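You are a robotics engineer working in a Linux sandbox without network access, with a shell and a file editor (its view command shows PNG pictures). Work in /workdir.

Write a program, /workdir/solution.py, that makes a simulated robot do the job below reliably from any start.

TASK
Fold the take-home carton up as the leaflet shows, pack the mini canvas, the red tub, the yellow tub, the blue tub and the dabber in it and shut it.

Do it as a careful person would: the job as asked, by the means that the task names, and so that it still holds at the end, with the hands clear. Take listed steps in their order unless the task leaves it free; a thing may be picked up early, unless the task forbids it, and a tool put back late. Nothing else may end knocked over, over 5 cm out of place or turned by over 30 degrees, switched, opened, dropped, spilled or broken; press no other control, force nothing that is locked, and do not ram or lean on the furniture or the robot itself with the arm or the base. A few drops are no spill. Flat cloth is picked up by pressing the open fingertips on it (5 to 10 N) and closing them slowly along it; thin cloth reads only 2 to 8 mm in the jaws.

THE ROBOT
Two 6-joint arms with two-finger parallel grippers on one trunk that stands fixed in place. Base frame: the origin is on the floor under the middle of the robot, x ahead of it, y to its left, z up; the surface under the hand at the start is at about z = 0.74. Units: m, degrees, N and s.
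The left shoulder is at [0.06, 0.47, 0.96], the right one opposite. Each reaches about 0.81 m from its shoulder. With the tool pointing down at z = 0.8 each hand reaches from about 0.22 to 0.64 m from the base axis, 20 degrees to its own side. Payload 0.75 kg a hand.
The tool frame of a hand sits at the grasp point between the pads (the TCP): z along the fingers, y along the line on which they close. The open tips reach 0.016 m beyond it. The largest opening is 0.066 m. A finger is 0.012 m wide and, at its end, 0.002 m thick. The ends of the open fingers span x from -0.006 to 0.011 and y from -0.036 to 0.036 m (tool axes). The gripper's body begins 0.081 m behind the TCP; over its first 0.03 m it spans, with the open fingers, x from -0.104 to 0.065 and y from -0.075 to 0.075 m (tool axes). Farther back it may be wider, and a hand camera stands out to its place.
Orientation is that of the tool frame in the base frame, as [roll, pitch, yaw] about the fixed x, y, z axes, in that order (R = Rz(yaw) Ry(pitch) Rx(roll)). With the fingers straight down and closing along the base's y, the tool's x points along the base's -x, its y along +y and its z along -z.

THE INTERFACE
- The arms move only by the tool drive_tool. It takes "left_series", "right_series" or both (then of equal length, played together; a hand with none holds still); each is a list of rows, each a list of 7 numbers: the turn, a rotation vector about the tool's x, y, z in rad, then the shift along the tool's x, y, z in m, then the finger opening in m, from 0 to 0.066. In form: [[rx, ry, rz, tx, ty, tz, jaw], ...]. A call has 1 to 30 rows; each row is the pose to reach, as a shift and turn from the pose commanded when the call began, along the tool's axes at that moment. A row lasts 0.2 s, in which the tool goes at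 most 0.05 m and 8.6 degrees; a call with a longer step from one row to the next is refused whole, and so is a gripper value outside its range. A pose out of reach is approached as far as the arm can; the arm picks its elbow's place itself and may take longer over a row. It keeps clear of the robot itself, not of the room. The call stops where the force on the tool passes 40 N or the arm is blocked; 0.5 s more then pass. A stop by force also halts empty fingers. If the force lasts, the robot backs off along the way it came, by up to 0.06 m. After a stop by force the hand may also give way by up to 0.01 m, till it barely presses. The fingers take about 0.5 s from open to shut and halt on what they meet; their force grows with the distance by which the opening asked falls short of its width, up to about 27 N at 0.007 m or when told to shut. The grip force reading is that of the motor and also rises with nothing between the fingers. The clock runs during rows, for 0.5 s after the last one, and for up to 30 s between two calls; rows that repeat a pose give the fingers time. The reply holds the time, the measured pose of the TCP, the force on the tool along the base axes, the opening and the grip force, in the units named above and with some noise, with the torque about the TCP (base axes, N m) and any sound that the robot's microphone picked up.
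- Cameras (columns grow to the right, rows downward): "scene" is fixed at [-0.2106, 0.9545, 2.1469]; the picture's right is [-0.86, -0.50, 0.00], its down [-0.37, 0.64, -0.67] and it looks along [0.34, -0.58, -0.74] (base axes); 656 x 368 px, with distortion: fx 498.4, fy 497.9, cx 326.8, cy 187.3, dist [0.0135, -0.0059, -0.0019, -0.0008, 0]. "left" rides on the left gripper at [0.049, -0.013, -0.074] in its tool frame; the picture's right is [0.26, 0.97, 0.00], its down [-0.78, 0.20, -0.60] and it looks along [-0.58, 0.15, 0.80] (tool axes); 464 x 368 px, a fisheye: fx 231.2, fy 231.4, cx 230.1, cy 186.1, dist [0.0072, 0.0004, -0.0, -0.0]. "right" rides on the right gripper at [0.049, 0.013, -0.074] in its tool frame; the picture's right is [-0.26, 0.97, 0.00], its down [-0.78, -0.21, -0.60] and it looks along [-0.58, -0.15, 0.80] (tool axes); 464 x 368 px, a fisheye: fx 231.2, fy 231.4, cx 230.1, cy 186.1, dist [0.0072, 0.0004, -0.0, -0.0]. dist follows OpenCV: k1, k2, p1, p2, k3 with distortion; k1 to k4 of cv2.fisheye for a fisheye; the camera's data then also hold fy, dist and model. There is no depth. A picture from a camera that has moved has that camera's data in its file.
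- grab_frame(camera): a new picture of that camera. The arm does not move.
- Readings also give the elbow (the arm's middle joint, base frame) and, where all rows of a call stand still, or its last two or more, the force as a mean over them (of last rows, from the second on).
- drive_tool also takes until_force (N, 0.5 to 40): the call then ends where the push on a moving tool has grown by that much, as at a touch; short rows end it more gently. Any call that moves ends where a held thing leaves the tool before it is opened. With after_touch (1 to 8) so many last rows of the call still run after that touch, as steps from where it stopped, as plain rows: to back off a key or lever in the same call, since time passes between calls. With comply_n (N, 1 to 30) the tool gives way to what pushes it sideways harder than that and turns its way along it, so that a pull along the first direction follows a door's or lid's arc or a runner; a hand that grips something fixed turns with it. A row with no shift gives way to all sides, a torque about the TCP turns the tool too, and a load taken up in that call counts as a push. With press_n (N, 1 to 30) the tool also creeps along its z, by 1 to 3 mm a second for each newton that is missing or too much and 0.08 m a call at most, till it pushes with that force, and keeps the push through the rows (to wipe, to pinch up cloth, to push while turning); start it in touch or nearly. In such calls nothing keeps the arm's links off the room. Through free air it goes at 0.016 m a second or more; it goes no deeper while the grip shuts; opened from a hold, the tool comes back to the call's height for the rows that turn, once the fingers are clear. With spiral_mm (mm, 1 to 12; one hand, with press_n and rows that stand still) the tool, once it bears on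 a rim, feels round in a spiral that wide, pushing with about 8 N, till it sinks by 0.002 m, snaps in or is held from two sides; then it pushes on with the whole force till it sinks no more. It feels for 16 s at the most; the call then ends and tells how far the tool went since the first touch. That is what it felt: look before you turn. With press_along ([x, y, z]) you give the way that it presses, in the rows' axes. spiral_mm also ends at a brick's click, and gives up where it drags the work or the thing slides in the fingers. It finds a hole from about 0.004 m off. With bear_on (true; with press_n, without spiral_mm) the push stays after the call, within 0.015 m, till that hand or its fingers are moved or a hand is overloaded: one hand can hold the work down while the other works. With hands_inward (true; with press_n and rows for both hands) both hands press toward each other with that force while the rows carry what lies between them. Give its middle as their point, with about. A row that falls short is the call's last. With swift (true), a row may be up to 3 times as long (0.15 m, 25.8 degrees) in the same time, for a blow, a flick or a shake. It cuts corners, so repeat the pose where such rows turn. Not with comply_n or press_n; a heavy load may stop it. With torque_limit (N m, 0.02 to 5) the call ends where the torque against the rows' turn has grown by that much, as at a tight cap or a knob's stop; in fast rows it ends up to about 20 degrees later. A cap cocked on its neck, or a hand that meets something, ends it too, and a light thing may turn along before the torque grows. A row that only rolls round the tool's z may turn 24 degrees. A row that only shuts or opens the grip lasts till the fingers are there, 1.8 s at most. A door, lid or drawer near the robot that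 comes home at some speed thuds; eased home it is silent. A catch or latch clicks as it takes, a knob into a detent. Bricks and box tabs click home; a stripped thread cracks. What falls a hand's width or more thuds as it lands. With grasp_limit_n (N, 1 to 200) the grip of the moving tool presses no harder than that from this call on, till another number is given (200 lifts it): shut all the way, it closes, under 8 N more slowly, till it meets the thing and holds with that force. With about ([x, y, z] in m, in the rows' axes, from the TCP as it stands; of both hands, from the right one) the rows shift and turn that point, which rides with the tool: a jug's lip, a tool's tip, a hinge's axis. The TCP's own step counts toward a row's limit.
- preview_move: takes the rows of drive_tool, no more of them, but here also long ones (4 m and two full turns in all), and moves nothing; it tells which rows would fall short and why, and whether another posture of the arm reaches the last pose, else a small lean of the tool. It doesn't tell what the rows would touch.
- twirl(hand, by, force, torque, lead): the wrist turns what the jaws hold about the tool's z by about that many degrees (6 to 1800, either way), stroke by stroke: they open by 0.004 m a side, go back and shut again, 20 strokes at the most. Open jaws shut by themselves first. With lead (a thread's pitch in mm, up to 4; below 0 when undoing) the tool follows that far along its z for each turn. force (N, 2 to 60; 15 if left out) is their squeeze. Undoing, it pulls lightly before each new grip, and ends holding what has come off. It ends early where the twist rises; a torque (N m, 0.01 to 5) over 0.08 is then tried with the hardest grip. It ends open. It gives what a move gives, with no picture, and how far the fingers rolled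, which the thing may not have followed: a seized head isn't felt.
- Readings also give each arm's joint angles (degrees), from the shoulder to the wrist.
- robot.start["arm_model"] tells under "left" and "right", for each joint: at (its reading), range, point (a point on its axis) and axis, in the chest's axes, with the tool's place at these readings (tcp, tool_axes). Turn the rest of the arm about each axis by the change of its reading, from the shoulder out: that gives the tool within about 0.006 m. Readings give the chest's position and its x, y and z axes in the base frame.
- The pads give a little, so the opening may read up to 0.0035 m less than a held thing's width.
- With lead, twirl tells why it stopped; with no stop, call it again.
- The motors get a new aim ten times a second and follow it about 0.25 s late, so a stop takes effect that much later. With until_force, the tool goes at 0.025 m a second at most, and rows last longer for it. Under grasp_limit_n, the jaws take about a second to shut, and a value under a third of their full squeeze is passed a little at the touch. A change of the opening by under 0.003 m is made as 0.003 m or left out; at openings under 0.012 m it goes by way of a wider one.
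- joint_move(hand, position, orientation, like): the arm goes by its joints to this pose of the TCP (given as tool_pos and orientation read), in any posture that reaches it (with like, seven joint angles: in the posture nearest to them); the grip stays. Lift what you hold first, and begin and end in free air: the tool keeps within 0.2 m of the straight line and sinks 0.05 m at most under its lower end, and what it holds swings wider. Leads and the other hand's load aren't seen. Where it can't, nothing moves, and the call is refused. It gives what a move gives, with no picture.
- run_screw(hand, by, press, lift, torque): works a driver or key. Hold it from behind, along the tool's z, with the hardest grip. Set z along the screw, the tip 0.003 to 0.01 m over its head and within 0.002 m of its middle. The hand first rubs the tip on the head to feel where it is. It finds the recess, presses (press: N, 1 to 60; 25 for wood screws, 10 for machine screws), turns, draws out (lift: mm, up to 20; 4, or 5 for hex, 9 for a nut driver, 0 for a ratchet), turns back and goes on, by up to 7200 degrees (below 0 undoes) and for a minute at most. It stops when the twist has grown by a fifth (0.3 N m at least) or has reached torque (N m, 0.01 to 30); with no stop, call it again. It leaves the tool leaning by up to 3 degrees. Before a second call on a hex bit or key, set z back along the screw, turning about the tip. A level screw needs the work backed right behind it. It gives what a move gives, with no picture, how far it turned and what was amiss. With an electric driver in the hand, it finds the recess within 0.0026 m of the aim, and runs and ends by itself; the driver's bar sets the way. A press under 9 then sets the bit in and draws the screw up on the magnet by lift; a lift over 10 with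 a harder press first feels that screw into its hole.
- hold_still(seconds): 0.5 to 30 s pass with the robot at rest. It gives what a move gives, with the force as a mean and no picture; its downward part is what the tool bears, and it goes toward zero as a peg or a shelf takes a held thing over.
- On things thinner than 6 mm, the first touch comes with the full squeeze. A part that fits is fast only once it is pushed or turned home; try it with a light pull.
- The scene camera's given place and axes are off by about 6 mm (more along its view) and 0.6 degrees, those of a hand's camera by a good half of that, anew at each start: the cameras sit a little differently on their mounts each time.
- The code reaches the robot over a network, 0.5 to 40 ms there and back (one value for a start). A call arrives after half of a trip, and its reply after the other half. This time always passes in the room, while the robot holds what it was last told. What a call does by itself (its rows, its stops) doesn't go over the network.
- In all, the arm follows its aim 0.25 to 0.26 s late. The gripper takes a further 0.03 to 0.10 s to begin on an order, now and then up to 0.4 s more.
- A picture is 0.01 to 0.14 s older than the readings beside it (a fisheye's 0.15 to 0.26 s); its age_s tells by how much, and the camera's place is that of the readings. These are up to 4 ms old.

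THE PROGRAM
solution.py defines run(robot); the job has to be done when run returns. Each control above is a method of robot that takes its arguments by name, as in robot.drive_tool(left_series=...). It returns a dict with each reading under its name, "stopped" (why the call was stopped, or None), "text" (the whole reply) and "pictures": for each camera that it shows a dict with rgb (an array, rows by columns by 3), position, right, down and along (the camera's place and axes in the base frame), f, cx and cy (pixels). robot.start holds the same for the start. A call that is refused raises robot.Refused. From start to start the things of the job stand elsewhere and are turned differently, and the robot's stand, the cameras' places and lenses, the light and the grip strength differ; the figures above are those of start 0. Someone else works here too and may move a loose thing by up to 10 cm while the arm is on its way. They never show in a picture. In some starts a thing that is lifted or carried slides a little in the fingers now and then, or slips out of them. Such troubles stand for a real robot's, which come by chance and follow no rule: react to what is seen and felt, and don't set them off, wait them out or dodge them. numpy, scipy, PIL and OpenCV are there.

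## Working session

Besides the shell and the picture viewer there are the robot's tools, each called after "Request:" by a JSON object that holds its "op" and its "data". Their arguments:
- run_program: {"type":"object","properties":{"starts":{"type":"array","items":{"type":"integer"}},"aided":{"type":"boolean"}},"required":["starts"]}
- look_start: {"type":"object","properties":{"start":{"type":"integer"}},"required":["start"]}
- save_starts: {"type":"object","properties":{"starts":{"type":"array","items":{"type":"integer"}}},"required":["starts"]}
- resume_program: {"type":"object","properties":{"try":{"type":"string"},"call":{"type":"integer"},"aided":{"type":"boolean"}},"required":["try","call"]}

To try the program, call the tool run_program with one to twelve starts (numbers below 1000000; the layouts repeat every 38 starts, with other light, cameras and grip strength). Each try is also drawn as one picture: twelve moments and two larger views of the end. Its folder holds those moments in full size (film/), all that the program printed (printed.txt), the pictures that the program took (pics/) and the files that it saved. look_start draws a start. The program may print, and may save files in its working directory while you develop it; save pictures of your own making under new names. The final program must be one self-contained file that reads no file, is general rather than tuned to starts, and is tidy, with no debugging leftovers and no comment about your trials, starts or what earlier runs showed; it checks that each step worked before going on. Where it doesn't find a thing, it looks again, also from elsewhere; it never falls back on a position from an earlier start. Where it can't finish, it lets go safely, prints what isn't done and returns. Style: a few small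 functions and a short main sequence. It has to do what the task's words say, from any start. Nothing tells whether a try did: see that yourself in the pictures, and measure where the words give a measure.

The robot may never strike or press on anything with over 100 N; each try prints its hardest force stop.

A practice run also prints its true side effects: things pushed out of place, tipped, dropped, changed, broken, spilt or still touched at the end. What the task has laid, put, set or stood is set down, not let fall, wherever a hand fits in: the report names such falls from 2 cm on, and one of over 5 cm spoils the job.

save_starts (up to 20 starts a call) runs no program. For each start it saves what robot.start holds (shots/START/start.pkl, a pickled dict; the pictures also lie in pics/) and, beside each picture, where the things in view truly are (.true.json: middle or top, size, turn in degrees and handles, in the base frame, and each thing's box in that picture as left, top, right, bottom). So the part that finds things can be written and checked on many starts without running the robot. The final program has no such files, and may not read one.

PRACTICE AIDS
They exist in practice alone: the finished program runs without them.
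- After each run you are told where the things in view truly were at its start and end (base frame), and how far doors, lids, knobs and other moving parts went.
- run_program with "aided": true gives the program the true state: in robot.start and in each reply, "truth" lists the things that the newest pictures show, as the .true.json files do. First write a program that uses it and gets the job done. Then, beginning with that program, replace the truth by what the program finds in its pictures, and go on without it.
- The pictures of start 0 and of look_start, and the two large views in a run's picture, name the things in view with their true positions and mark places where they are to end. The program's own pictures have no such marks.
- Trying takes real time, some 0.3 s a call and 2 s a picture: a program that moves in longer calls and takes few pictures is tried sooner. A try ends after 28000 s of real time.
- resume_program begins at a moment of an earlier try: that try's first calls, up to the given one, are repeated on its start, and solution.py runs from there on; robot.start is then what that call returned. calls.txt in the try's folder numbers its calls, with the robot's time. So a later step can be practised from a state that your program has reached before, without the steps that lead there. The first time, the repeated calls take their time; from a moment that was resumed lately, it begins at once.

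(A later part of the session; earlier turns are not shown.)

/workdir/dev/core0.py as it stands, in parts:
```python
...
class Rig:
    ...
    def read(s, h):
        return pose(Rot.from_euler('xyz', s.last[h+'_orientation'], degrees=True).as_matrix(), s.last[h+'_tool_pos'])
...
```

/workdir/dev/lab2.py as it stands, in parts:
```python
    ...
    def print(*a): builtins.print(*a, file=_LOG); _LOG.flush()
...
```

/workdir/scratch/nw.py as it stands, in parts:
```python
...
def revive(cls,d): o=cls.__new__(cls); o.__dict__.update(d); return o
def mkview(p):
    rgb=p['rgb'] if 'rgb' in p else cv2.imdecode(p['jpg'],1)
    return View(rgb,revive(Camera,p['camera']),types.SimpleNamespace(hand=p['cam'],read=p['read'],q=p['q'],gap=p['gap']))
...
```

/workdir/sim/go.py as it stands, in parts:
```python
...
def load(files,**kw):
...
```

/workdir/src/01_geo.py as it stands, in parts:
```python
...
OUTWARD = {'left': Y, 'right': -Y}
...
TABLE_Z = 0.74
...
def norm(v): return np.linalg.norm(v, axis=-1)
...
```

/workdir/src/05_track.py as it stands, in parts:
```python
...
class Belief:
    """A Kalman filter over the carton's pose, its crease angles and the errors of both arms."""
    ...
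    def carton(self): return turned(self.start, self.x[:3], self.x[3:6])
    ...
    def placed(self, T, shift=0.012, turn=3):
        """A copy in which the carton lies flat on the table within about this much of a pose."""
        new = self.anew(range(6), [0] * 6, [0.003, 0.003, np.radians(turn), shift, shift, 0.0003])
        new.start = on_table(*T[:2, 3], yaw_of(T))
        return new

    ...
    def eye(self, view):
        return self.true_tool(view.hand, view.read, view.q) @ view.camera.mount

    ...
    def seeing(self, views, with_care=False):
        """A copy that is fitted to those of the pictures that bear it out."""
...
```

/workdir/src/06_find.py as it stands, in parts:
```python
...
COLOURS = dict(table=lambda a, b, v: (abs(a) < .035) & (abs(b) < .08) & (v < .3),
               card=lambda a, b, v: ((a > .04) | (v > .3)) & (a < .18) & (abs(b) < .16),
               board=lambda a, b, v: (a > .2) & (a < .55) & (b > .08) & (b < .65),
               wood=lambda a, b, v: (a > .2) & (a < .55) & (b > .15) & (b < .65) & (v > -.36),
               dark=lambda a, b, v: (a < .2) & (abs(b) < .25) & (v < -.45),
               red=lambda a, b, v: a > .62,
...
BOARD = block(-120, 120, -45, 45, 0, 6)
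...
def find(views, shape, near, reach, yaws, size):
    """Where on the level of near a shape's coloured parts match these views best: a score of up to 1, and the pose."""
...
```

```bash
cd /workdir && cat src/06_find.py src/04_view.py src/03_model.py; cat scratch/looks.py; python3 scratch/looks.py 063_start66 6
```

```text
# ---------------------------------------------------------------- Finding things by their colours

# By how much redder (a), yellower (b) and brighter (v) than the table they are, in logarithms.
COLOURS = dict(table=lambda a, b, v: (abs(a) < .035) & (abs(b) < .08) & (v < .3),
               card=lambda a, b, v: ((a > .04) | (v > .3)) & (a < .18) & (abs(b) < .16),
               board=lambda a, b, v: (a > .2) & (a < .55) & (b > .08) & (b < .65),
               wood=lambda a, b, v: (a > .2) & (a < .55) & (b > .15) & (b < .65) & (v > -.36),
               dark=lambda a, b, v: (a < .2) & (abs(b) < .25) & (v < -.45),
               red=lambda a, b, v: a > .62,
               yellow=lambda a, b, v: (a > -.02) & (a < .5) & (b > .45) & (b > .3 + 1.1 * a),
               blue=lambda a, b, v: (a < .12) & (b < -.33),
               sky=lambda a, b, v: (a < .06) & (b < -.09 + np.clip(v, 0, .13)) & (b > -.42) & (v > -.2),
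               grass=lambda a, b, v: (a < .17) & (b > .35))


def prism(outline, low, high): return np.array([(x, y, z) for x, y in outline for z in (low, high)]) / 1000
def block(x0, x1, y0, y1, low, high): return prism(itertools.product((x0, x1), (y0, y1)), low, high)
def carton_shape(angles): return [('card', apply(F, prism(PANELS[name][3] * 1000, 0, CARD * 1000))) for name, F in fold(angles).items()]


TUB = prism([(18 * cosd(a), 18 * sind(a)) for a in range(0, 360, 30)], 0, 20)
BOARD = block(-120, 120, -45, 45, 0, 6)
BOARD_HULL = hull(BOARD[::2, :2])
SHAPES = {'mini canvas': [('sky', block(-35, 35, 4, 25, 16, 16)), ('grass', block(-35, 35, -25, 2, 16, 16))],
          'red tub': [('red', TUB)], 'yellow tub': [('yellow', TUB)], 'blue tub': [('blue', TUB)],
          'dabber': [('wood', block(-45, 24, -7.5, 7.5, 8.5, 8.5)), ('dark', block(26, 45, -8, 8, 8.5, 8.5))]}


def table_tint(views):
    """The table's colour in one camera: the greener of the plain greys ahead."""
    ahead, found = np.array([*itertools.product(np.arange(0.36, 0.75, 0.006), np.arange(-0.6, 0.6, 0.006), [TABLE_Z])]), []
    for view in views:
        uv = view.camera.project(ahead, view.eye)
        u, v = uv[norm(uv - view.camera.centre) < 175].astype(int).T
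        colour = cv2.blur(view.log, (3, 3))[v, u]
        colour = colour[(colour.min(1) > 4.2) & (np.ptp(colour, axis=1) < 0.4)]
        green = colour[:, 1] - colour[:, 0]
        found.append(colour[green.argsort()[int(0.6 * len(green)):]])
    colour = np.vstack(found)
    return np.median(colour - colour.mean(1, keepdims=True), 0)


def evidence(view, colour):
    """For each pixel 1 where it has this colour, -1 where it has another and 0 where that can't be told."""
    c = cv2.GaussianBlur(view.log, (0, 0), 0.8) - view.camera.tint
    a, b, v = c[..., 0] - c[..., 1], c[..., 1] - c[..., 2], c.mean(2)
    table = COLOURS['table'](a, b, 0) & (view.blind == 0) & (view.rgb.max(2) < 240)
    v = v - np.median(v[table] if table.sum() > 2000 else v[view.blind == 0] - 0.3)
    unknown = (view.fingers > 0) | COLOURS['dark'](a, b, v + 0.25) & (colour != 'dark')
    return np.where(unknown, 0, 2. * COLOURS[colour](a, b, v) - 1).astype(np.float32)


def plan_view(view, colour, centre, cells, size):
    """The evidence for a colour as it falls on the level plane through centre; rows run along x."""
    k = np.arange(-cells, cells + 1) * size
    uv = view.camera.project(centre + np.stack(np.broadcast_arrays(k[:, None], k, 0.), -1), view.eye).astype(np.float32)
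    return cv2.remap(evidence(view, colour), uv[..., 0], uv[..., 1], cv2.INTER_LINEAR)


def find(views, shape, near, reach, yaws, size):
    """Where on the level of near a shape's coloured parts match these views best: a score of up to 1, and the pose."""
    points, colours = np.vstack([part for _, part in shape]), {colour for colour, _ in shape}
    centre, cells = near + Z * np.median(points[:, 2]), int(reach / size)
    half = int((norm(points[:, :2]).max() + 0.6 * np.ptp(points[:, 2])) / size) + 8
    plans, best = [{colour: plan_view(view, colour, centre, cells + half, size) for colour in colours} for view in views], (-np.inf, None)
    for yaw in yaws:
        sums = dict.fromkeys(colours, 0)
        for view, plan in zip(views, plans):
            eye, masks = view.eye[:3, 3], {colour: np.zeros((2 * half + 1,) * 2, np.float32) for colour in colours}
            for colour, part in shape:
                rays = part @ rot(Z, yaw).T + near - eye
                cast = (eye - centre + rays * (centre[2] - eye[2]) / np.minimum(rays[:, 2:], -0.02)) / size + half
                cv2.fillConvexPoly(masks[colour], cv2.convexHull((cast[:, 1::-1] * 16).astype(np.int32)), 1, shift=4)
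            whole = np.max([*masks.values()], 0)
            around = cv2.dilate(whole, np.ones((11, 11))) - whole
            for colour, mask in masks.items():
                sums[colour] += np.array([cv2.matchTemplate(seen, area / (area.sum() + 1e-3), cv2.TM_CCORR)
                                          for area in (mask, around) for seen in (np.maximum(plan[colour], 0), abs(plan[colour]))])
        each = [hit / (seen + 0.15) - (spilt + 0.05) / (seen_around + 0.1) for hit, seen, spilt, seen_around in sums.values()]
        score = (np.mean(each, 0) + np.min(each, 0)) / 2
        if score.max() > best[0]:
            i, j = np.unravel_index(score.argmax(), score.shape)
            best = score.max(), pose(rot(Z, yaw), near + size * np.array([i - cells, j - cells, 0]))
    return best


def table_edge(views):
    """How far ahead the table begins."""
    rows = sum(plan_view(view, 'table', np.array([0.3, 0, TABLE_Z]), 125, 0.004) for view in views).sum(1)
    return 0.3 + (np.convolve(rows, [1] * 6 + [-1] * 6, 'same')[90:150].argmax() - 35.5) * 0.004


# ---------------------------------------------------------------- The hand cameras

class Camera:
    """A hand camera: its fisheye lens, and its mount on the tool as fitted to the fingers in its picture."""

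    def __init__(self, picture, tool, gap):
        self.f = np.array([picture['f'], picture.get('fy', picture['f'])])
        self.centre = np.array([picture['cx'], picture['cy']])
        self.bend = [*np.asarray(picture.get('dist', []), float)[3::-1], 1]
        axes = Rotation.from_matrix(np.column_stack([picture['right'], picture['down'], picture['along']])).as_matrix()
        self.mount = self.fit_mount(picture['rgb'].max(2), inv(tool) @ pose(axes, picture['position']), gap)
        self.tint = np.zeros(3)

    def project(self, points, eye):
        p = apply(inv(eye), points)
        off_axis = np.hypot(p[..., 0], p[..., 1]) + 1e-12
        angle = np.arctan2(off_axis, p[..., 2])
        return p[..., :2] * (angle * np.polyval(self.bend, angle * angle) / off_axis)[..., None] * self.f + self.centre

    @staticmethod
    def finger_edges(gap):
        """Points on the fingers' outlines, with the direction of each."""
        lines = [((-1.18, .03, 16), (-.346, .092, -1), np.linspace(2, 50, 20), 1), ((-1.18, .03, 16), (1, 0, 0), np.linspace(1.95, 7.8, 6), -1),
                 ((8.57, 2.2, 16), (.209, .406, -1), np.linspace(2, 35, 20), -1)]
        both = [((np.add(start, np.multiply(along, d)) / 1000 + Y * gap / 2) * [1, k, 1], np.multiply(along, [1, k, 1]) * k * sense)
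                for k in (-1, 1) for start, along, spread, sense in lines for d in spread]
        return map(np.array, zip(*both))

    def fit_mount(self, grey, given, gap):
        points, along = self.finger_edges(gap)
        x, prior = np.zeros(6), np.diag(np.repeat([0.005, 0.0035], 3) ** -2)
        def seen(x, shift=0.): return self.project(points + shift, turned(given, x[:3], x[3:]))
        for reach in (25, 15, 8, 4, 3, 2):
            uv = seen(x)
            normal = (seen(x, along * 1e-4) - uv)[:, ::-1] * [-1, 1]
            normal /= norm(normal)[:, None]
            d = np.arange(-reach - 1, reach + 1.01, 0.5)
            lines = (uv[:, None] + normal[:, None] * d[:, None]).astype(np.float32)
            smooth = cv2.GaussianBlur(np.minimum(grey, 255 if reach < 5 else 110).astype(np.float32), (0, 0), 0.7)
            profile, d = cv2.remap(smooth, lines[..., 0], lines[..., 1], cv2.INTER_LINEAR), d[1:-1]
            rise = np.clip(profile[:, 2:] - profile[:, :-2], 0, None)
            from_dark = rise * (profile[:, 1:-1] < 170)
            peak = (from_dark * np.exp(-0.5 * (d / reach) ** 2)).argmax(1)
            mass = (rise * (abs(np.arange(len(d)) - peak[:, None]) <= 3)) ** 2
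            found = uv + normal * (mass @ d / (mass.sum(1) + 1e-9))[:, None]
            for _ in range(6):
                miss, *nudged = [((seen(x + 1e-5 * e) - found) * normal).sum(1) for e in np.eye(7, 6, -1)]
                J = (nudged - miss).T / 1e-5
                weight = (from_dark.max(1) > 5) / (max(0.5, reach / 4) ** 2 + miss ** 2)
                x = x - np.linalg.solve(J.T @ (J * weight[:, None]) + prior, J.T @ (weight * miss) + prior @ x)
        return turned(given, x[:3], x[3:])


class View:
    """A hand camera's picture with the arm's readings; blind marks the fingers and whatever is too dark to judge."""

    def __init__(self, rgb, camera, arm):
        self.rgb, self.camera, self.hand, self.read, self.q = rgb, camera, arm.hand, arm.read, arm.q
        self.eye = arm.read @ camera.mount
        self.fingers = np.zeros(rgb.shape[:2], np.uint8)
        cv2.circle(self.fingers, tuple(map(int, camera.centre)), 550, 1, 640)
        for k in (-1, 1):
            finger = camera.project((FINGER + Y * arm.gap / 2) * [1, k, 1], camera.mount)
            cv2.fillConvexPoly(self.fingers, cv2.convexHull(finger.astype(np.int32)), 1)
        light = np.percentile(rgb[self.fingers == 0][:, 0], 85)
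        dark = cv2.morphologyEx((rgb.max(2) < 0.33 * light).astype(np.uint8), cv2.MORPH_OPEN, np.ones((6, 6)))
        self.blind = cv2.dilate(dark | self.fingers, np.ones((7, 7))).astype(np.float32)
        self.log = np.log(rgb.astype(np.float32) + 8)
        self.shade, self.warmth = np.log(rgb[..., 0] + np.float32(0.25 * light)), self.log[..., 0] - self.log[..., 1]

    def edge_profiles(self, uv, normal, kind, outline, reach):
        """Shifts along each edge's normal, how strongly the picture shows the edge at each, and which edges are hidden."""
        fine = 2 if reach < 8 else 1
        d, two = np.arange(-reach - 2, reach + 2.1, 1 / fine), 2 * fine

        def sample(image, aside, border=0):
            lines = (uv[:, None] + normal[:, None] * d[:, None] + aside * normal[:, None, ::-1] * [1, -1]).astype(np.float32)
            return cv2.remap(image, lines[..., 0], lines[..., 1], cv2.INTER_LINEAR, borderValue=border)

        def across(image, blur):
            image = cv2.GaussianBlur(image, (0, 0), blur + reach / 25)
            profile = sum(sample(image, aside) for aside in (-2, 0, 2)) / 3
            return profile, profile[:, fine:-3 * fine] - profile[:, 3 * fine:-fine]

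        shade, drop = across(self.shade, 0.6)
        groove = np.minimum(shade[:, :-2 * two], shade[:, 2 * two:]) - shade[:, two:-two]
        strength = np.choose(kind[:, None], [drop, -drop, 1.5 * abs(drop), 3 * groove])
        strength = np.maximum(strength, outline[:, None] * np.maximum(0.4 * abs(drop), 2 * (across(self.warmth, 1.2)[1] - 0.012)))
        hidden = sample(self.blind, 0, 1)[:, two:-two] > 0
        return d[two:-two], np.where(hidden, 0, strength), hidden[:, hidden.shape[1] // 2]


# ---------------------------------------------------------------- The carton's build
# Its frame lies under the middle of the base, with y toward the lid. L and R are its left and right as seen from the front
# wall; fear and bear are the front and back ears.

CARD = 0.0028
SPAN = dict(side=48.5, front=48.2, top=6.8, inner=44.6, back=48., lid=183.2, wing=40.6, flap=38.7)
SLOTS = [np.array([(k * 33, -92.1), (k * 69.5, -92.1), (k * 69.5, -87.3), (k * 33, -87.3)][::-k]) / 1000 for k in (-1, 1)]


def cut_blank():
    """For each panel its parent, a point on its crease, the crease's axis and its outline on the flat blank."""
    middle = dict(base=(None, 0, 1, [(91.5, -96.5), (91.5, 96.5)]),
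                  front=('base', -96.5, -1, [(93.6, -144.7), (93.6, -96.5)]),
                  top=('front', -144.7, -1, [(89.7, -151.5), (90, -144.7)]),
                  inner=('top', -151.5, -1, [(32.5, -196.1), (35, -199), (66, -199), (68.5, -196.1), (86.6, -196.1), (89.7, -151.5)]),
                  back=('base', 96.5, 1, [(92, 96.5), (92, 144.5)]),
                  lid=('back', 144.5, 1, [(86.7, 144.5), (86.7, 327.7)]),
                  flap=('lid', 327.7, 1, [(81.5, 327.7), (69.5, 366.4)]))
    right = dict(side=('base', (91.5, 0), (0, -1), [(91.5, -93.3), (140, -93.3), (140, 93.3), (91.5, 93.3)]),
                 fear=('side', (0, -93.3), (-1, 0), [(95.3, -152), (128, -152), (138.1, -133), (138.1, -93.3), (95.3, -93.3)]),
                 bear=('side', (0, 93.3), (1, 0), [(95.3, 93.3), (138.1, 93.3), (138.1, 128), (128, 147.1), (95.3, 147.1)]),
                 wing=('lid', (86.7, 0), (0, -1), [(86.7, 149.2), (97, 152.4), (107, 160.6), (117, 173.6), (127.3, 193), (127.3, 304.5), (86.7, 320.2)]))
    panels = {name: (parent, (0, y), (sense, 0), half + [(-u, v) for u, v in half[::-1]]) for name, (parent, y, sense, half) in middle.items()}
    for (end, k), (name, (parent, point, axis, outline)) in itertools.product((('L', -1), ('R', 1)), right.items()):
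        panels[name + end] = parent + end * (parent in right), (k * point[0], point[1]), (axis[0], k * axis[1]), [(k * u, v) for u, v in outline][::k]
    return {name: (parent, np.array([*point, 500 * CARD]) / 1000, np.array([*axis, 0.]), np.array(outline) / 1000)
            for name, (parent, point, axis, outline) in panels.items()}


PANELS = cut_blank()
NAMES = list(PANELS)
HINGES = NAMES[1:]


def lineage(name):
    return [] if name == 'base' else lineage(PANELS[name][0]) + [name]


def fold(angles):
    """Each panel's pose in the carton's frame at these crease angles."""
    frames = {'base': np.eye(4)}
    for name in HINGES:
        parent, point, axis, _ = PANELS[name]
        frames[name] = frames[parent] @ about(point, axis, angles.get(name, 0.))
    return frames


def hull(outline):
    """Outward normals and distances of the lines that bound an outline."""
    planes = ConvexHull(outline).equations
    return planes[:, :2], -planes[:, 2]


def beyond(bounds, points):
    """How far points lie outside a hull, seen from above; below 0 inside it."""
    return (points[..., :2] @ bounds[0].T - bounds[1]).max(-1)


MOVED_BY = np.array([[hinge in lineage(name) for hinge in HINGES] for name in NAMES])
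HULLS = [hull(PANELS[name][3]) for name in NAMES]


def border_points():
    """Points along the panels' borders: panel, place, outward normal, and the panel that is creased on there (or -1)."""
    found = []
    for i, name in enumerate(NAMES):
        for outline in [PANELS[name][3]] + SLOTS * (name == 'base'):
            for a, b in zip(outline, np.roll(outline, -1, 0)):
                out, count = unit([(b - a)[1], -(b - a)[0]]), round(norm(b - a) / 0.005)
                for p in a + np.outer(np.arange(count) + 0.5, b - a) / max(count, 1):
                    joined = [j for j, bounds in enumerate(HULLS) if j != i and beyond(bounds, p + 0.0005 * out) < 0]
                    if not joined or joined[0] > i:
                        found += [(i, (*p, z), (*out, 0), joined[0] if joined else -1) for z in (0, CARD)]
    return [np.array(column) for column in zip(*found)]


EDGE_PANEL, EDGE_POINT, EDGE_OUT, EDGE_CREASE = border_points()


def panel_hits(frames, eye, points):
    """For each panel, where the line of sight to each point meets it (1 is at the point), or inf."""
    hits = np.full((len(NAMES), len(points)), np.inf)
    for i, bounds in enumerate(HULLS):
        start = apply(inv(frames[i]), eye)
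        ray = apply(inv(frames[i]), points) - start
        for z in (0.0003, CARD - 0.0003):
            t = (z - start[2]) / np.where(abs(ray[:, 2]) < 1e-9, 1e-9, ray[:, 2])
            hits[i] = np.minimum(hits[i], np.where((beyond(bounds, start + ray * t[:, None]) < -0.0003) & (t > 0), t, np.inf))
    return hits


exec(open('/workdir/scratch/nw.py').read())
run=sys.argv[1]; ns=[int(a) for a in sys.argv[2:]]; ims=[]
for e in rd(run):
    if e['n'] in ns:
        vs=[mkview(p) for p in e['pics']]
        best=max((revive(Belief,b).seeing(vs) for b in e['beliefs']),key=lambda b:b.score)
        for v in vs:
            B=best.fitted(v); ims.append(overlay(v,B,f"{e['n']} {v.hand} {B.share:.2f}"))
sheet(ims,3)
```

```bash
cd /workdir && cat src/10_pack.py src/01_geo.py
```

```text
# ---------------------------------------------------------------- Packing

# Each thing's place in the carton (x, y, turn), and its width between the jaws, which close along its y.
PLACES = {'mini canvas': (-35, -39, 0, 50), 'red tub': (1, 19, 90, 36), 'yellow tub': (-42, 57, 90, 36),
          'blue tub': (43, 57, 90, 36), 'dabber': (48, -28, 90, 17)}
STATIONS = [(0.32, 0.40, 0.98), (0.28, 0.2, 1.02), (0.42, 0.32, 0.97), (0.36, 0.12, 1.04)]
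CONVINCING = 0.3
Load = collections.namedtuple('Load', 'name lean taken_at')


def views_from(rig, station):
    x, y, z = station
    rig.travel({hand: pose(downward(Y), [x, 0, z] + y * OUTWARD[hand]) for hand in HANDS})
    return rig.views(HANDS)


def in_carton(rig, T):
    return abs(apply(inv(rig.belief.carton()), T[:3, 3])[:2]).max() < 0.094


def packed(rig, name):
    return name in rig.inside


def note(rig, name, score, T):
    """Keeps the place of a thing that has been made out; that of a packed one in the carton's frame, so that it moves along."""
    if score > CONVINCING and in_carton(rig, T):
        rig.inside[name] = inv(rig.belief.carton()) @ T
    elif score > CONVINCING:
        rig.things[name] = T


def sighted(rig, name, view, near, reach, size):
    """How well a thing shows near a place, and its pose on whatever it lies on."""
    view.eye = rig.belief.eye(view)
    score, T = find([view], SHAPES[name], near, reach, [0] if 'tub' in name else range(0, 360, 6), size)
    on_board = rig.off_boards(np.array([[*T[:2, 3], 0]])) < 5
    T[2, 3] = TABLE_Z + (CARD if in_carton(rig, T) else 0.006 * on_board)
    print(f' sighted {name} {score:.2f}', T[:3, 3].round(4), round(yaw_of(T)), rig.really(name, view)) #dev
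    return score, T


def search(rig, name):
    """Looks for all missing things, from one station after another and more and more widely, till this one is found."""
    yield GOOD
    for station in STATIONS * 2:
        views = views_from(rig, station)
        rig.adopt(views, [rig.belief])
        areas = [(view, [0.48, 0, 0.746] + side * OUTWARD[view.hand]) for view in views for side in (0.41, 0.1)[:1 + (station[1] < 0.35)]]
        for thing in [thing for thing in PLACES if thing not in rig.things and not packed(rig, thing)]:
            note(rig, thing, *max((sighted(rig, thing, view, near, 0.26, 0.0025) for view, near in areas), key=lambda found: found[0]))
        if name in rig.things or packed(rig, name):
            return
    raise GaveUp(f'the {name} is nowhere to be seen')


def follow(rig, name, hand, reach, size):
    """Looks for a thing where it was last seen, and forgets that place if it has gone."""
    note(rig, name, *sighted(rig, name, rig.views([hand])[0], rig.things.pop(name)[:3, 3], reach, size))
    return name in rig.things


def grasp_at(rig, hand, name, T, lean, turns=(0, 180), clear_of=()):
    """The best of the tool's poses round a thing that lies at T, after its score."""
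    R, panels, options = rot(Y, lean) @ downward(Y), rig.belief.frames(), []
    for turn in turns:
        G = T @ pose(rot(Z, turn), STILL) @ pose(R, (0.0145 if 'tub' in name else 0.0115) * Z - R @ [0.003, 0, 0.007])
        apart = min((1000 * norm((fingertips(G, OPEN) - thing[:3, 3])[:, :2]).min() - 28 for thing in clear_of), default=99)
        score = min(ease(hand, [(G,), (raised(G, 65),)]), rig.room(hand, G, panels) / 2, apart / 2)
        options.append((score - abs(solve(hand, G)[5] - rig.arm[hand].q[5]) / 60, G))
    return max(options, key=lambda option: option[0])


def taking(rig, hand, name, lean):
    others = [T for thing, T in rig.things.items() if thing != name]
    return grasp_at(rig, hand, name, rig.things[name], lean, range(0, 360, 20 if 'tub' in name else 180), others)


def nook(rig, name):
    """A thing's place in the carton, moved off the things that have come to lie near it, and further once it has been blocked."""
    def extent(thing, T): return apply(T, np.vstack([part for _, part in SHAPES[thing]])) @ ways.T

    (x, y, turn, _), ways = PLACES[name], np.array([[cosd(a), sind(a), 0] for a in range(0, 360, 15)])
    T = pose(rot(Z, turn), [x / 1000, y / 1000, CARD])
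    for thing, there in rig.inside.items():
        apart = extent(name, T).min(0) - extent(thing, there).max(0)
        T = shifted(T, ways[apart.argmax()] * np.clip(0.6 * (0.018 + 0.014 * rig.tried['blocked'] - apart.max()), 0, 0.016))
    return rig.belief.carton() @ pose(T[:3, :3], np.clip(T[:3, 3], [-0.046, -0.039, 0], [0.05, 0.063, CARD]))


def putting(rig, hand, name, lean):
    return grasp_at(rig, hand, name, nook(rig, name), lean)


def check_grip(arm):
    if not 0.011 < arm.gap < PLACES[arm.load.name][3] / 1000 + 0.005:
        arm.load = None
        raise Upset('nothing is in the jaws')


def pick(rig, name):
    """Homes in on a thing by the hand's camera and lifts it, leaning as the hand will have to in the carton."""
    options = [(putting(rig, hand, name, lean)[0] - abs(lean) / 10, hand, lean) for hand in HANDS for lean in (0, -15, 15, -27, 27)]
    score, hand, lean = max((min(score, taking(rig, hand, name, lean)[0] + 4), hand, lean) for score, hand, lean in options)
    yield score
    arm, jaw = rig.arm[hand], min(OPEN, PLACES[name][3] / 1000 + 0.024)
    print(f' pick {name} {hand} lean {lean} take {taking(rig, hand, name, lean)[0]:.1f} put {putting(rig, hand, name, lean)[0]:.1f}') #dev
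    for height, reach, size, leeway in ((120, 0.13, 0.002, 0.04), (45, 0.04, 0.001, 0.02)):
        was = rig.things[name]
        rig.travel({hand: rig.above(taking(rig, hand, name, lean)[1], height)})
        if not follow(rig, name, hand, reach, size) or norm((rig.things[name] - was)[:3, 3]) > leeway:
            return
    G = raised(taking(rig, hand, name, lean)[1], -1.5 * min(3, rig.tried['missed']))
    rig.enter({hand: (raised(G, 24), jaw, STILL)})
    rig.drive({hand: [(G, jaw, STILL)]}, 0.012)
    rig.state('low', hand) #dev
    if arm.force[2] > 6:  # fingertips that bear on the board would drag it along as they shut
        G = raised(G, 3)
        rig.drive({hand: [(G, jaw, STILL)]})
    rig.tried['missed'] += 1
    del rig.things[name]
    arm.load = Load(name, lean, G)
    rig.drive({hand: [(G, 0, STILL)] * 2}, grasp_limit_n=14)
    rig.state('grip', hand) #dev
    check_grip(arm)
    rig.drive({hand: [(raised(G, mm), 0, STILL) for mm in (8, 50)]})
    check_grip(arm)


def set_down(rig, hand, G):
    """Lowers what a hand holds till it stands, lets go of it and lifts the hand."""
    arm = rig.arm[hand]
    rig.enter({hand: (raised(G, 26), 0, STILL)})
    rig.drive({hand: [(raised(G, 4), 0, STILL), (raised(G, -1), 0, -1.5 * Z)]}, 0.012)
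    rig.state('down', hand) #dev
    check_grip(arm)
    if (rig.tool(hand) - G)[2, 3] > 0.0085 and in_carton(rig, G) and rig.tried['blocked'] < 2:
        rig.tried['blocked'] += 1
        raise Upset(f'the {arm.load.name} has landed on something')
    jaw, arm.load = arm.gap + 0.012, None
    rig.drive({hand: [(raised(G, -1), jaw, -1.5 * Z)] * 2})
    rig.drive({hand: [(raised(G, 10), jaw, STILL), (raised(G, 55), jaw, STILL), (raised(G, 75), OPEN, STILL)]})


def place(rig, hand):
    arm = rig.arm[hand]
    name, lean, _ = arm.load
    yield GOOD
    rig.travel({hand: rig.above(putting(rig, hand, name, lean)[1], 65)})
    check_grip(arm)
    rig.check(other(hand), hand)
    G = putting(rig, hand, name, lean)[1]
    set_down(rig, hand, G)
    rig.things[name] = on_table(*apply(G, TIP)[:2], 0)
    follow(rig, name, hand, 0.04, 0.0015)


def pack(rig, name):
    """The next action toward having a thing in the carton."""
    for hand, arm in rig.arm.items():
        if arm.load:
            return place(rig, hand)
    return pick(rig, name) if name in rig.things else search(rig, name)


"""Folds the take-home carton, packs the art things in it and shuts it.

The hand cameras keep track of the carton's place, its crease angles and the arms' own errors. Each fold is made by one
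hand while the other holds the carton down, and is looked at afterwards and repeated if need be. Folded card springs
back, so every flap is taken well past the angle at which it is to stay.

Poses are 4 x 4 matrices in metres; angles are in degrees; places on the carton are in millimetres.
"""
import collections
import itertools
import re
import time

import cv2
import numpy as np
from scipy.spatial import ConvexHull
from scipy.spatial.transform import Rotation

HANDS = ('left', 'right')
X, Y, Z = np.eye(3)
OUTWARD = {'left': Y, 'right': -Y}
STILL = np.zeros(3)
TABLE_Z = 0.74


class Upset(Exception):
    """A move did not go as planned."""


class GaveUp(Exception):
    """The job can't be finished."""


# ---------------------------------------------------------------- Geometry

def sind(angle): return np.sin(np.radians(angle))
def cosd(angle): return np.cos(np.radians(angle))
def way(angle): return np.exp(1j * np.radians(angle))
def norm(v): return np.linalg.norm(v, axis=-1)
def unit(v): return np.asarray(v, float) / (np.linalg.norm(v) + 1e-12)
def rot(axis, angle): return cv2.Rodrigues(unit(axis) * np.radians(angle))[0]
def inv(T): return pose(T[:3, :3].T, -T[:3, :3].T @ T[:3, 3])
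def apply(T, points): return np.asarray(points) @ T[:3, :3].T + T[:3, 3]
def yaw_of(T): return np.degrees(np.arctan2(T[1, 0], T[0, 0]))
def on_table(x, y, yaw): return pose(rot(Z, yaw), [x, y, TABLE_Z])
def shifted(T, shift): return pose(T[:3, :3], T[:3, 3] + shift)
def raised(T, mm): return shifted(T, Z * mm / 1000)
def turn_between(A, B): return Rotation.from_matrix(B[:3, :3] @ A[:3, :3].T).as_rotvec()
def turned(T, turn, shift): return pose(cv2.Rodrigues(turn)[0] @ T[:3, :3], T[:3, 3] + shift)
def between(A, B, t): return turned(A, turn_between(A, B) * t, (B - A)[:3, 3] * t)
def steps(start, end, size): return np.linspace(start, end, int(abs(end - start) / size) + 2)
def other(hand): return HANDS[hand == 'left']


def pose(R, place):
    T = np.eye(4)
    T[:3, :3], T[:3, 3] = R, place
    return T


def about(point, axis, angle):
    turn = rot(axis, angle)
    return pose(turn, point - turn @ point)


def downward(closing):
    """The tool's axes with the fingers straight down, closing along a level direction."""
    return np.column_stack([np.cross(Z, closing), closing, -Z])
```

View /workdir/scratch/a.png

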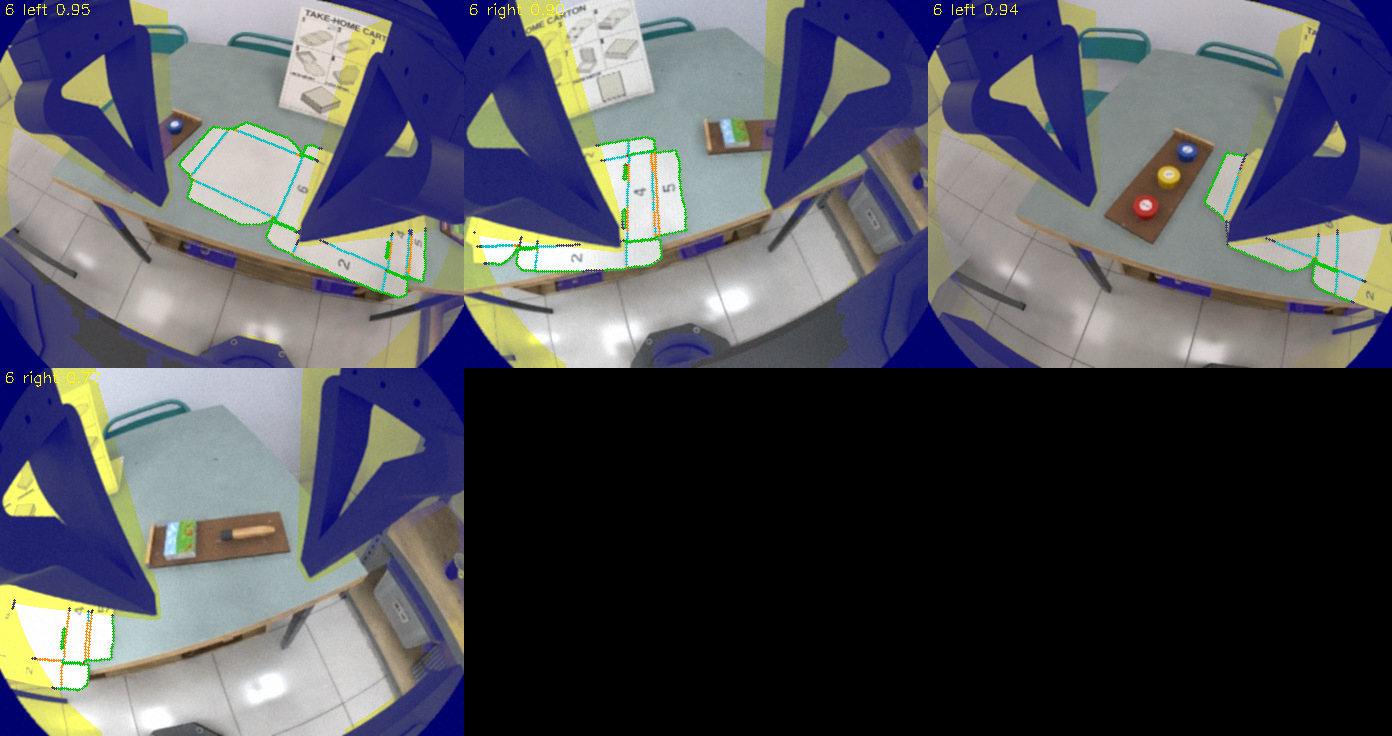

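```bash
cd /workdir && cat scratch/nw.py; python3 - <<'E'
import pickle,glob,re,numpy as np
for f in sorted(glob.glob('runs/0[56]*_start*/log.txt')):
    t=open(f).read()
    b=re.findall(r' board ([\d.-]+) \[ *([\d.-]+) +([\d.-]+) *\] (-?\d+)',t)
    if len(b)!=2: continue
    e=pickle.load(open(f.replace('.txt','.pkl'),'rb'))
    out=[]
    for s,x,y,yaw in b:
        tr=[v for n,v in e['truth'].items() if 'board' in n and v['centre'][1]*float(y)>0]
        if not tr: out.append('none');continue
        tr=tr[0]
        out.append(f"{s} d={1000*np.hypot(float(x)-tr['centre'][0],float(y)-tr['centre'][1]):3.0f} yaw={(float(yaw)-tr['yaw'])%180-90:3.0f} {tr['size']}")
    print(f.split('/')[1],*out,sep='  |  ')
E
```

```text
import sys,pickle,os,glob,types,time
os.environ['OMP_NUM_THREADS']=os.environ['OPENBLAS_NUM_THREADS']='1'
for f in sorted(glob.glob('/workdir/src/[01]*.py')): exec(compile(open(f).read(),f,'exec'))
cv2.setNumThreads(1); np.set_printoptions(suppress=True,linewidth=200)
def revive(cls,d): o=cls.__new__(cls); o.__dict__.update(d); return o
def mkview(p):
    rgb=p['rgb'] if 'rgb' in p else cv2.imdecode(p['jpg'],1)
    return View(rgb,revive(Camera,p['camera']),types.SimpleNamespace(hand=p['cam'],read=p['read'],q=p['q'],gap=p['gap']))
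def rd(run):
    f=open(sorted(glob.glob(f'/workdir/runs/{run}*'))[0]+'/log.pkl','rb'); out=[]
    while True:
        try: out.append(pickle.load(f))
        except EOFError: return out
def overlay(v,B,tag='',sc=1.):
    im=v.rgb[:,:,::-1].copy(); im[v.blind>0,0]=110; im=cv2.resize(im,None,fx=sc,fy=sc,interpolation=cv2.INTER_CUBIC)
    if B is not None and hasattr(B,'debug'):
        uv,n,kind,hidden,total,r=B.debug
        for p,k,h,t in zip(uv,kind,hidden,total):
            c=(120,60,60) if h else ((0,200,0) if k<2 else (200,200,0)) if t>.15 else (0,0,255) if k<2 else (0,140,255)
            cv2.circle(im,tuple(((p+.5)*sc).astype(int).tolist()),1,c,-1)
    im=cv2.rotate(im,cv2.ROTATE_180); cv2.putText(im,tag,(4,14),0,.5,(0,255,255),1); return im
def sheet(ims,cols):
    while len(ims)%cols: ims.append(ims[0]*0)
    cv2.imwrite('/workdir/scratch/a.png',np.vstack([np.hstack(ims[i:i+cols]) for i in range(0,len(ims),cols)]))
050_start38  |  0.51 d=  8 yaw= -1 [0.09, 0.24, 0.018]  |  0.53 d=  7 yaw= -4 [0.09, 0.24, 0.018]
050_start40  |  0.53 d=  8 yaw=  0 [0.09, 0.24, 0.018]  |  0.53 d= 11 yaw=  2 [0.09, 0.24, 0.018]
050_start41  |  0.52 d=  3 yaw=  1 [0.09, 0.24, 0.018]  |  none
050_start42  |  0.53 d=  3 yaw=  0 [0.09, 0.24, 0.018]  |  0.52 d=  5 yaw= -3 [0.09, 0.24, 0.018]
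050_start43  |  0.54 d=  5 yaw=  3 [0.09, 0.24, 0.018]  |  0.53 d=  5 yaw= -2 [0.09, 0.24, 0.018]
050_start45  |  0.51 d=  5 yaw= -1 [0.09, 0.24, 0.018]  |  0.58 d=  3 yaw=  0 [0.09, 0.24, 0.018]
050_start46  |  0.56 d=  7 yaw=  2 [0.09, 0.24, 0.018]  |  0.52 d=  8 yaw=  2 [0.09, 0.24, 0.018]
050_start50  |  0.56 d= 11 yaw= -2 [0.09, 0.24, 0.018]  |  0.54 d=  5 yaw= -3 [0.09, 0.24, 0.018]
050_start51  |  0.56 d=  4 yaw= -1 [0.09, 0.24, 0.018]  |  0.56 d=  5 yaw= -3 [0.09, 0.24, 0.018]
050_start52  |  0.59 d=  8 yaw=  0 [0.09, 0.24, 0.018]  |  0.56 d=  8 yaw=  1 [0.09, 0.24, 0.018]
050_start53  |  0.52 d=  2 yaw=  3 [0.09, 0.24, 0.018]  |  0.55 d=  1 yaw= -2 [0.09, 0.24, 0.018]
050_start57  |  0.57 d=  6 yaw= -2 [0.09, 0.24, 0.018]  |  0.53 d=  0 yaw=  2 [0.09, 0.24, 0.018]
056_start77  |  0.58 d=  2 yaw=  1 [0.09, 0.24, 0.018]  |  0.53 d= 13 yaw=  2 [0.09, 0.24, 0.018]
056_start81  |  0.55 d=  5 yaw=  3 [0.09, 0.24, 0.018]  |  0.54 d=  5 yaw= -2 [0.09, 0.24, 0.018]
056_start82  |  0.52 d=  6 yaw=  1 [0.09, 0.24, 0.018]  |  0.52 d= 84 yaw=  5 [0.09, 0.24, 0.018]
056_start83  |  0.51 d=  8 yaw= -1 [0.09, 0.24, 0.018]  |  0.61 d=  3 yaw=  0 [0.09, 0.24, 0.018]
056_start85  |  0.56 d=  4 yaw= -2 [0.09, 0.24, 0.018]  |  0.54 d=  5 yaw= -1 [0.09, 0.24, 0.018]
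056_start86  |  0.48 d=  7 yaw= -2 [0.09, 0.24, 0.018]  |  0.52 d=  4 yaw= -3 [0.09, 0.24, 0.018]
056_start87  |  0.51 d=  2 yaw=  2 [0.09, 0.24, 0.018]  |  0.55 d=  3 yaw= -3 [0.09, 0.24, 0.018]
056_start89  |  0.57 d=  7 yaw= -1 [0.09, 0.24, 0.018]  |  0.55 d=  5 yaw=  3 [0.09, 0.24, 0.018]
056_start92  |  0.54 d= 10 yaw= -1 [0.09, 0.24, 0.018]  |  0.54 d=  9 yaw= -3 [0.09, 0.24, 0.018]
056_start93  |  0.55 d=  8 yaw=  0 [0.09, 0.24, 0.018]  |  0.52 d=  6 yaw=  1 [0.09, 0.24, 0.018]
056_start94  |  0.54 d=  3 yaw= -2 [0.09, 0.24, 0.018]  |  0.55 d=  8 yaw= -2 [0.09, 0.24, 0.018]
056_start95  |  0.57 d=  7 yaw= -2 [0.09, 0.24, 0.018]  |  0.53 d=  0 yaw=  2 [0.09, 0.24, 0.018]
057_start121  |  0.51 d=  8 yaw= -1 [0.09, 0.24, 0.018]  |  0.61 d=  3 yaw=  0 [0.09, 0.24, 0.018]
057_start124  |  0.48 d=  6 yaw= -2 [0.09, 0.24, 0.018]  |  0.52 d=  6 yaw= -3 [0.09, 0.24, 0.018]
057_start76  |  0.51 d=  8 yaw= -1 [0.09, 0.24, 0.018]  |  0.53 d=  7 yaw= -4 [0.09, 0.24, 0.018]
057_start78  |  0.54 d=  4 yaw=  0 [0.09, 0.24, 0.018]  |  0.53 d=  7 yaw=  2 [0.09, 0.24, 0.018]
057_start79  |  0.52 d=  3 yaw=  1 [0.09, 0.24, 0.018]  |  none
057_start80  |  0.54 d=  3 yaw=  0 [0.09, 0.24, 0.018]  |  0.52 d=  5 yaw= -3 [0.09, 0.24, 0.018]
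057_start81  |  0.55 d=  5 yaw=  3 [0.09, 0.24, 0.018]  |  0.54 d=  5 yaw= -2 [0.09, 0.24, 0.018]
057_start84  |  0.56 d=  7 yaw=  2 [0.09, 0.24, 0.018]  |  0.52 d= 12 yaw= -4 [0.09, 0.24, 0.018]
057_start88  |  0.55 d= 11 yaw= -2 [0.09, 0.24, 0.018]  |  0.54 d=  5 yaw= -3 [0.09, 0.24, 0.018]
057_start89  |  0.57 d=  4 yaw= -1 [0.09, 0.24, 0.018]  |  0.55 d=  5 yaw= -3 [0.09, 0.24, 0.018]
057_start90  |  0.59 d=  8 yaw=  0 [0.09, 0.24, 0.018]  |  0.57 d=  8 yaw=  1 [0.09, 0.24, 0.018]
057_start91  |  0.53 d=  2 yaw=  3 [0.09, 0.24, 0.018]  |  0.55 d=  1 yaw= -2 [0.09, 0.24, 0.018]
058_start20  |  0.51 d=  6 yaw=  1 [0.09, 0.24, 0.018]  |  0.54 d=  6 yaw=  1 [0.09, 0.24, 0.018]
058_start21  |  0.53 d=  8 yaw=  0 [0.09, 0.24, 0.018]  |  0.57 d= 11 yaw=  1 [0.09, 0.24, 0.018]
058_start22  |  0.52 d=  4 yaw=  1 [0.09, 0.24, 0.018]  |  0.56 d=  5 yaw=  2 [0.09, 0.24, 0.018]
058_start23  |  0.46 d=  1 yaw= -1 [0.09, 0.24, 0.018]  |  0.40 d= 11 yaw= -1 [0.09, 0.24, 0.018]
058_start24  |  0.56 d=  4 yaw= -1 [0.09, 0.24, 0.018]  |  0.55 d=  8 yaw=  0 [0.09, 0.24, 0.018]
058_start25  |  0.51 d= 12 yaw= -1 [0.09, 0.24, 0.018]  |  0.53 d=  7 yaw=  0 [0.09, 0.24, 0.018]
058_start26  |  0.54 d= 10 yaw=  2 [0.09, 0.24, 0.018]  |  0.57 d=  5 yaw=  2 [0.09, 0.24, 0.018]
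058_start27  |  0.53 d=  9 yaw= -2 [0.09, 0.24, 0.018]  |  0.57 d=  3 yaw= -2 [0.09, 0.24, 0.018]
058_start28  |  0.52 d= 14 yaw=  2 [0.09, 0.24, 0.018]  |  0.56 d=  2 yaw=  2 [0.09, 0.24, 0.018]
058_start29  |  0.53 d=  1 yaw=  2 [0.09, 0.24, 0.018]  |  0.55 d=  1 yaw=  1 [0.09, 0.24, 0.018]
058_start30  |  0.50 d=  5 yaw= -4 [0.09, 0.24, 0.018]  |  0.56 d=  1 yaw=  1 [0.09, 0.24, 0.018]
058_start31  |  0.53 d=  8 yaw=  2 [0.09, 0.24, 0.018]  |  0.58 d=  4 yaw=  1 [0.09, 0.24, 0.018]
063_start114  |  0.51 d=  8 yaw= -1 [0.09, 0.24, 0.018]  |  0.54 d=  7 yaw= -4 [0.09, 0.24, 0.018]
063_start115  |  0.58 d=  2 yaw=  1 [0.09, 0.24, 0.018]  |  0.53 d=  9 yaw=  2 [0.09, 0.24, 0.018]
063_start117  |  0.53 d=  3 yaw=  1 [0.09, 0.24, 0.018]  |  none
063_start119  |  0.56 d=  9 yaw= -3 [0.09, 0.24, 0.018]  |  0.53 d=  5 yaw= -2 [0.09, 0.24, 0.018]
063_start120  |  0.52 d=  6 yaw=  1 [0.09, 0.24, 0.018]  |  0.50 d= 88 yaw= -1 [0.09, 0.24, 0.018]
063_start125  |  0.42 d= 19 yaw= -4 [0.09, 0.24, 0.018]  |  0.57 d= 20 yaw= -3 [0.09, 0.24, 0.018]
063_start59  |  0.54 d=  8 yaw=  0 [0.09, 0.24, 0.018]  |  0.57 d=  8 yaw=  1 [0.09, 0.24, 0.018]
063_start61  |  0.49 d=  1 yaw= -1 [0.09, 0.24, 0.018]  |  0.33 d= 11 yaw= -1 [0.09, 0.24, 0.018]
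063_start62  |  0.55 d=  7 yaw= -1 [0.09, 0.24, 0.018]  |  0.56 d=  4 yaw=  0 [0.09, 0.24, 0.018]
063_start63  |  0.50 d= 12 yaw= -1 [0.09, 0.24, 0.018]  |  0.53 d= 10 yaw=  0 [0.09, 0.24, 0.018]
063_start64  |  0.53 d=  8 yaw=  2 [0.09, 0.24, 0.018]  |  0.57 d=  3 yaw=  2 [0.09, 0.24, 0.018]
063_start66  |  0.51 d= 14 yaw=  2 [0.09, 0.24, 0.018]  |  0.55 d= 89 yaw= -4 [0.09, 0.24, 0.018]
```

```bash
cd /workdir && cat > scratch/boardfit.py <<'E'
exec(open('/workdir/scratch/nw.py').read())
import re
variants=dict(old=COLOURS['board'],
  any=lambda a,b,v:(a>.2)|(abs(b)>.13),
  any2=lambda a,b,v:(a>.2)|(b>.3)|(b<-.1))
res={k:[] for k in variants}
fs=sorted(glob.glob('runs/05[0678]_start*/log.pkl')+glob.glob('runs/063_start*/log.pkl'))[int(sys.argv[1])::2]
for f in fs:
    e=pickle.load(open(f,'rb'))
    if len(e['pics'])!=4: continue
    vs=[mkview(p) for p in e['pics']]
    b=e['beliefs'][0]
    B=Belief(); B=B.placed(revive(Belief,b).carton()).seeing(vs)
    for v in vs: v.eye=B.eye(v)
    line=f.split('/')[1]
    for v in vs[2:]:
        tr=[t for n,t in e['truth'].items() if 'board' in n and t['centre'][1]*OUTWARD[v.hand][1]>0]
        if not tr: continue
        tr=tr[0]
        for k,fn in variants.items():
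            COLOURS['board']=fn
            s,T=find([v],[('board',BOARD)],[0.48,0,TABLE_Z]+0.41*OUTWARD[v.hand],0.22,range(0,180,6),0.004)
            d=1000*norm(T[:2,3]-tr['centre'][:2]); res[k].append((s,d)); line+=f' | {k} {s:.2f} {d:3.0f}'
    print(line,flush=True)
for k,r in res.items():
    r=np.array(r); print(k,'score min/med',r[:,0].min().round(2),np.median(r[:,0]).round(2),'d med/max',np.median(r[:,1]).round(),np.sort(r[:,1])[-4:].round())
E
(python3 scratch/boardfit.py 0 > scratch/bf0.txt &  python3 scratch/boardfit.py 1 > scratch/bf1.txt; wait); tail -n 14 scratch/bf0.txt scratch/bf1.txt
```

```text
==> scratch/bf0.txt <==
058_start22 | old 0.51   4 | any 0.73   4 | any2 0.72   4 | old 0.55   5 | any 0.71   5 | any2 0.71   5
058_start24 | old 0.54   4 | any 0.73   4 | any2 0.72   4 | old 0.54   8 | any 0.69   8 | any2 0.68   8
058_start26 | old 0.53  10 | any 0.72  10 | any2 0.72  10 | old 0.55   5 | any 0.72   5 | any2 0.71   5
058_start28 | old 0.51  14 | any 0.71  14 | any2 0.73  14 | old 0.55  88 | any 0.66   4 | any2 0.66   4
058_start30 | old 0.50   5 | any 0.72   5 | any2 0.71   5 | old 0.55   1 | any 0.71   1 | any2 0.71   1
063_start114 | old 0.50   8 | any 0.68   8 | any2 0.67   8 | old 0.54   7 | any 0.63   9 | any2 0.64   7
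063_start117 | old 0.52   3 | any 0.70   3 | any2 0.71   3
063_start120 | old 0.51   6 | any 0.73   6 | any2 0.72   6 | old 0.50  88 | any 0.61   4 | any2 0.61   4
063_start59 | old 0.52  12 | any 0.77   8 | any2 0.76   8 | old 0.57  11 | any 0.70   4 | any2 0.70  11
063_start62 | old 0.53   7 | any 0.73   7 | any2 0.71   7 | old 0.56   4 | any 0.70   8 | any2 0.70   4
063_start64 | old 0.52   8 | any 0.71  10 | any2 0.71   8 | old 0.56   3 | any 0.71   5 | any2 0.71   3
old score min/med 0.5 0.53 d med/max 6.0 [14. 84. 88. 88.]
any score min/med 0.61 0.71 d med/max 6.0 [11. 12. 13. 14.]
any2 score min/med 0.61 0.71 d med/max 5.0 [11. 12. 13. 14.]

==> scratch/bf1.txt <==
058_start23 | old 0.45   3 | any 0.72   3 | any2 0.70   3 | old 0.39  11 | any 0.57  15 | any2 0.54  11
058_start25 | old 0.50  12 | any 0.73  12 | any2 0.73  12 | old 0.52   7 | any 0.64   7 | any2 0.63   7
058_start27 | old 0.51   9 | any 0.71   9 | any2 0.71   9 | old 0.56   3 | any 0.71   3 | any2 0.71   3
058_start29 | old 0.52   1 | any 0.74   1 | any2 0.72   1 | old 0.54   1 | any 0.70   5 | any2 0.69   1
058_start31 | old 0.52   8 | any 0.71   8 | any2 0.71   8 | old 0.57   4 | any 0.74   4 | any2 0.73   4
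063_start115 | old 0.57   2 | any 0.73   2 | any2 0.72   2 | old 0.52  16 | any 0.68  12 | any2 0.68  16
063_start119 | old 0.54   9 | any 0.72   9 | any2 0.71   9 | old 0.53   5 | any 0.68   5 | any2 0.67   5
063_start125 | old 0.41  19 | any 0.63  19 | any2 0.66  19 | old 0.55  20 | any 0.72  17 | any2 0.72  20
063_start61 | old 0.48   1 | any 0.70   3 | any2 0.70   1 | old 0.32  11 | any 0.50  11 | any2 0.46   7
063_start63 | old 0.49  12 | any 0.73  12 | any2 0.72  12 | old 0.53  10 | any 0.67  10 | any2 0.68  10
063_start66 | old 0.49  14 | any 0.71  14 | any2 0.73  14 | old 0.54  89 | any 0.66   4 | any2 0.65   6
old score min/med 0.32 0.52 d med/max 7.0 [16. 19. 20. 89.]
any score min/med 0.5 0.7 d med/max 6.0 [14. 15. 17. 19.]
any2 score min/med 0.46 0.7 d med/max 7.0 [16. 16. 19. 20.]
```

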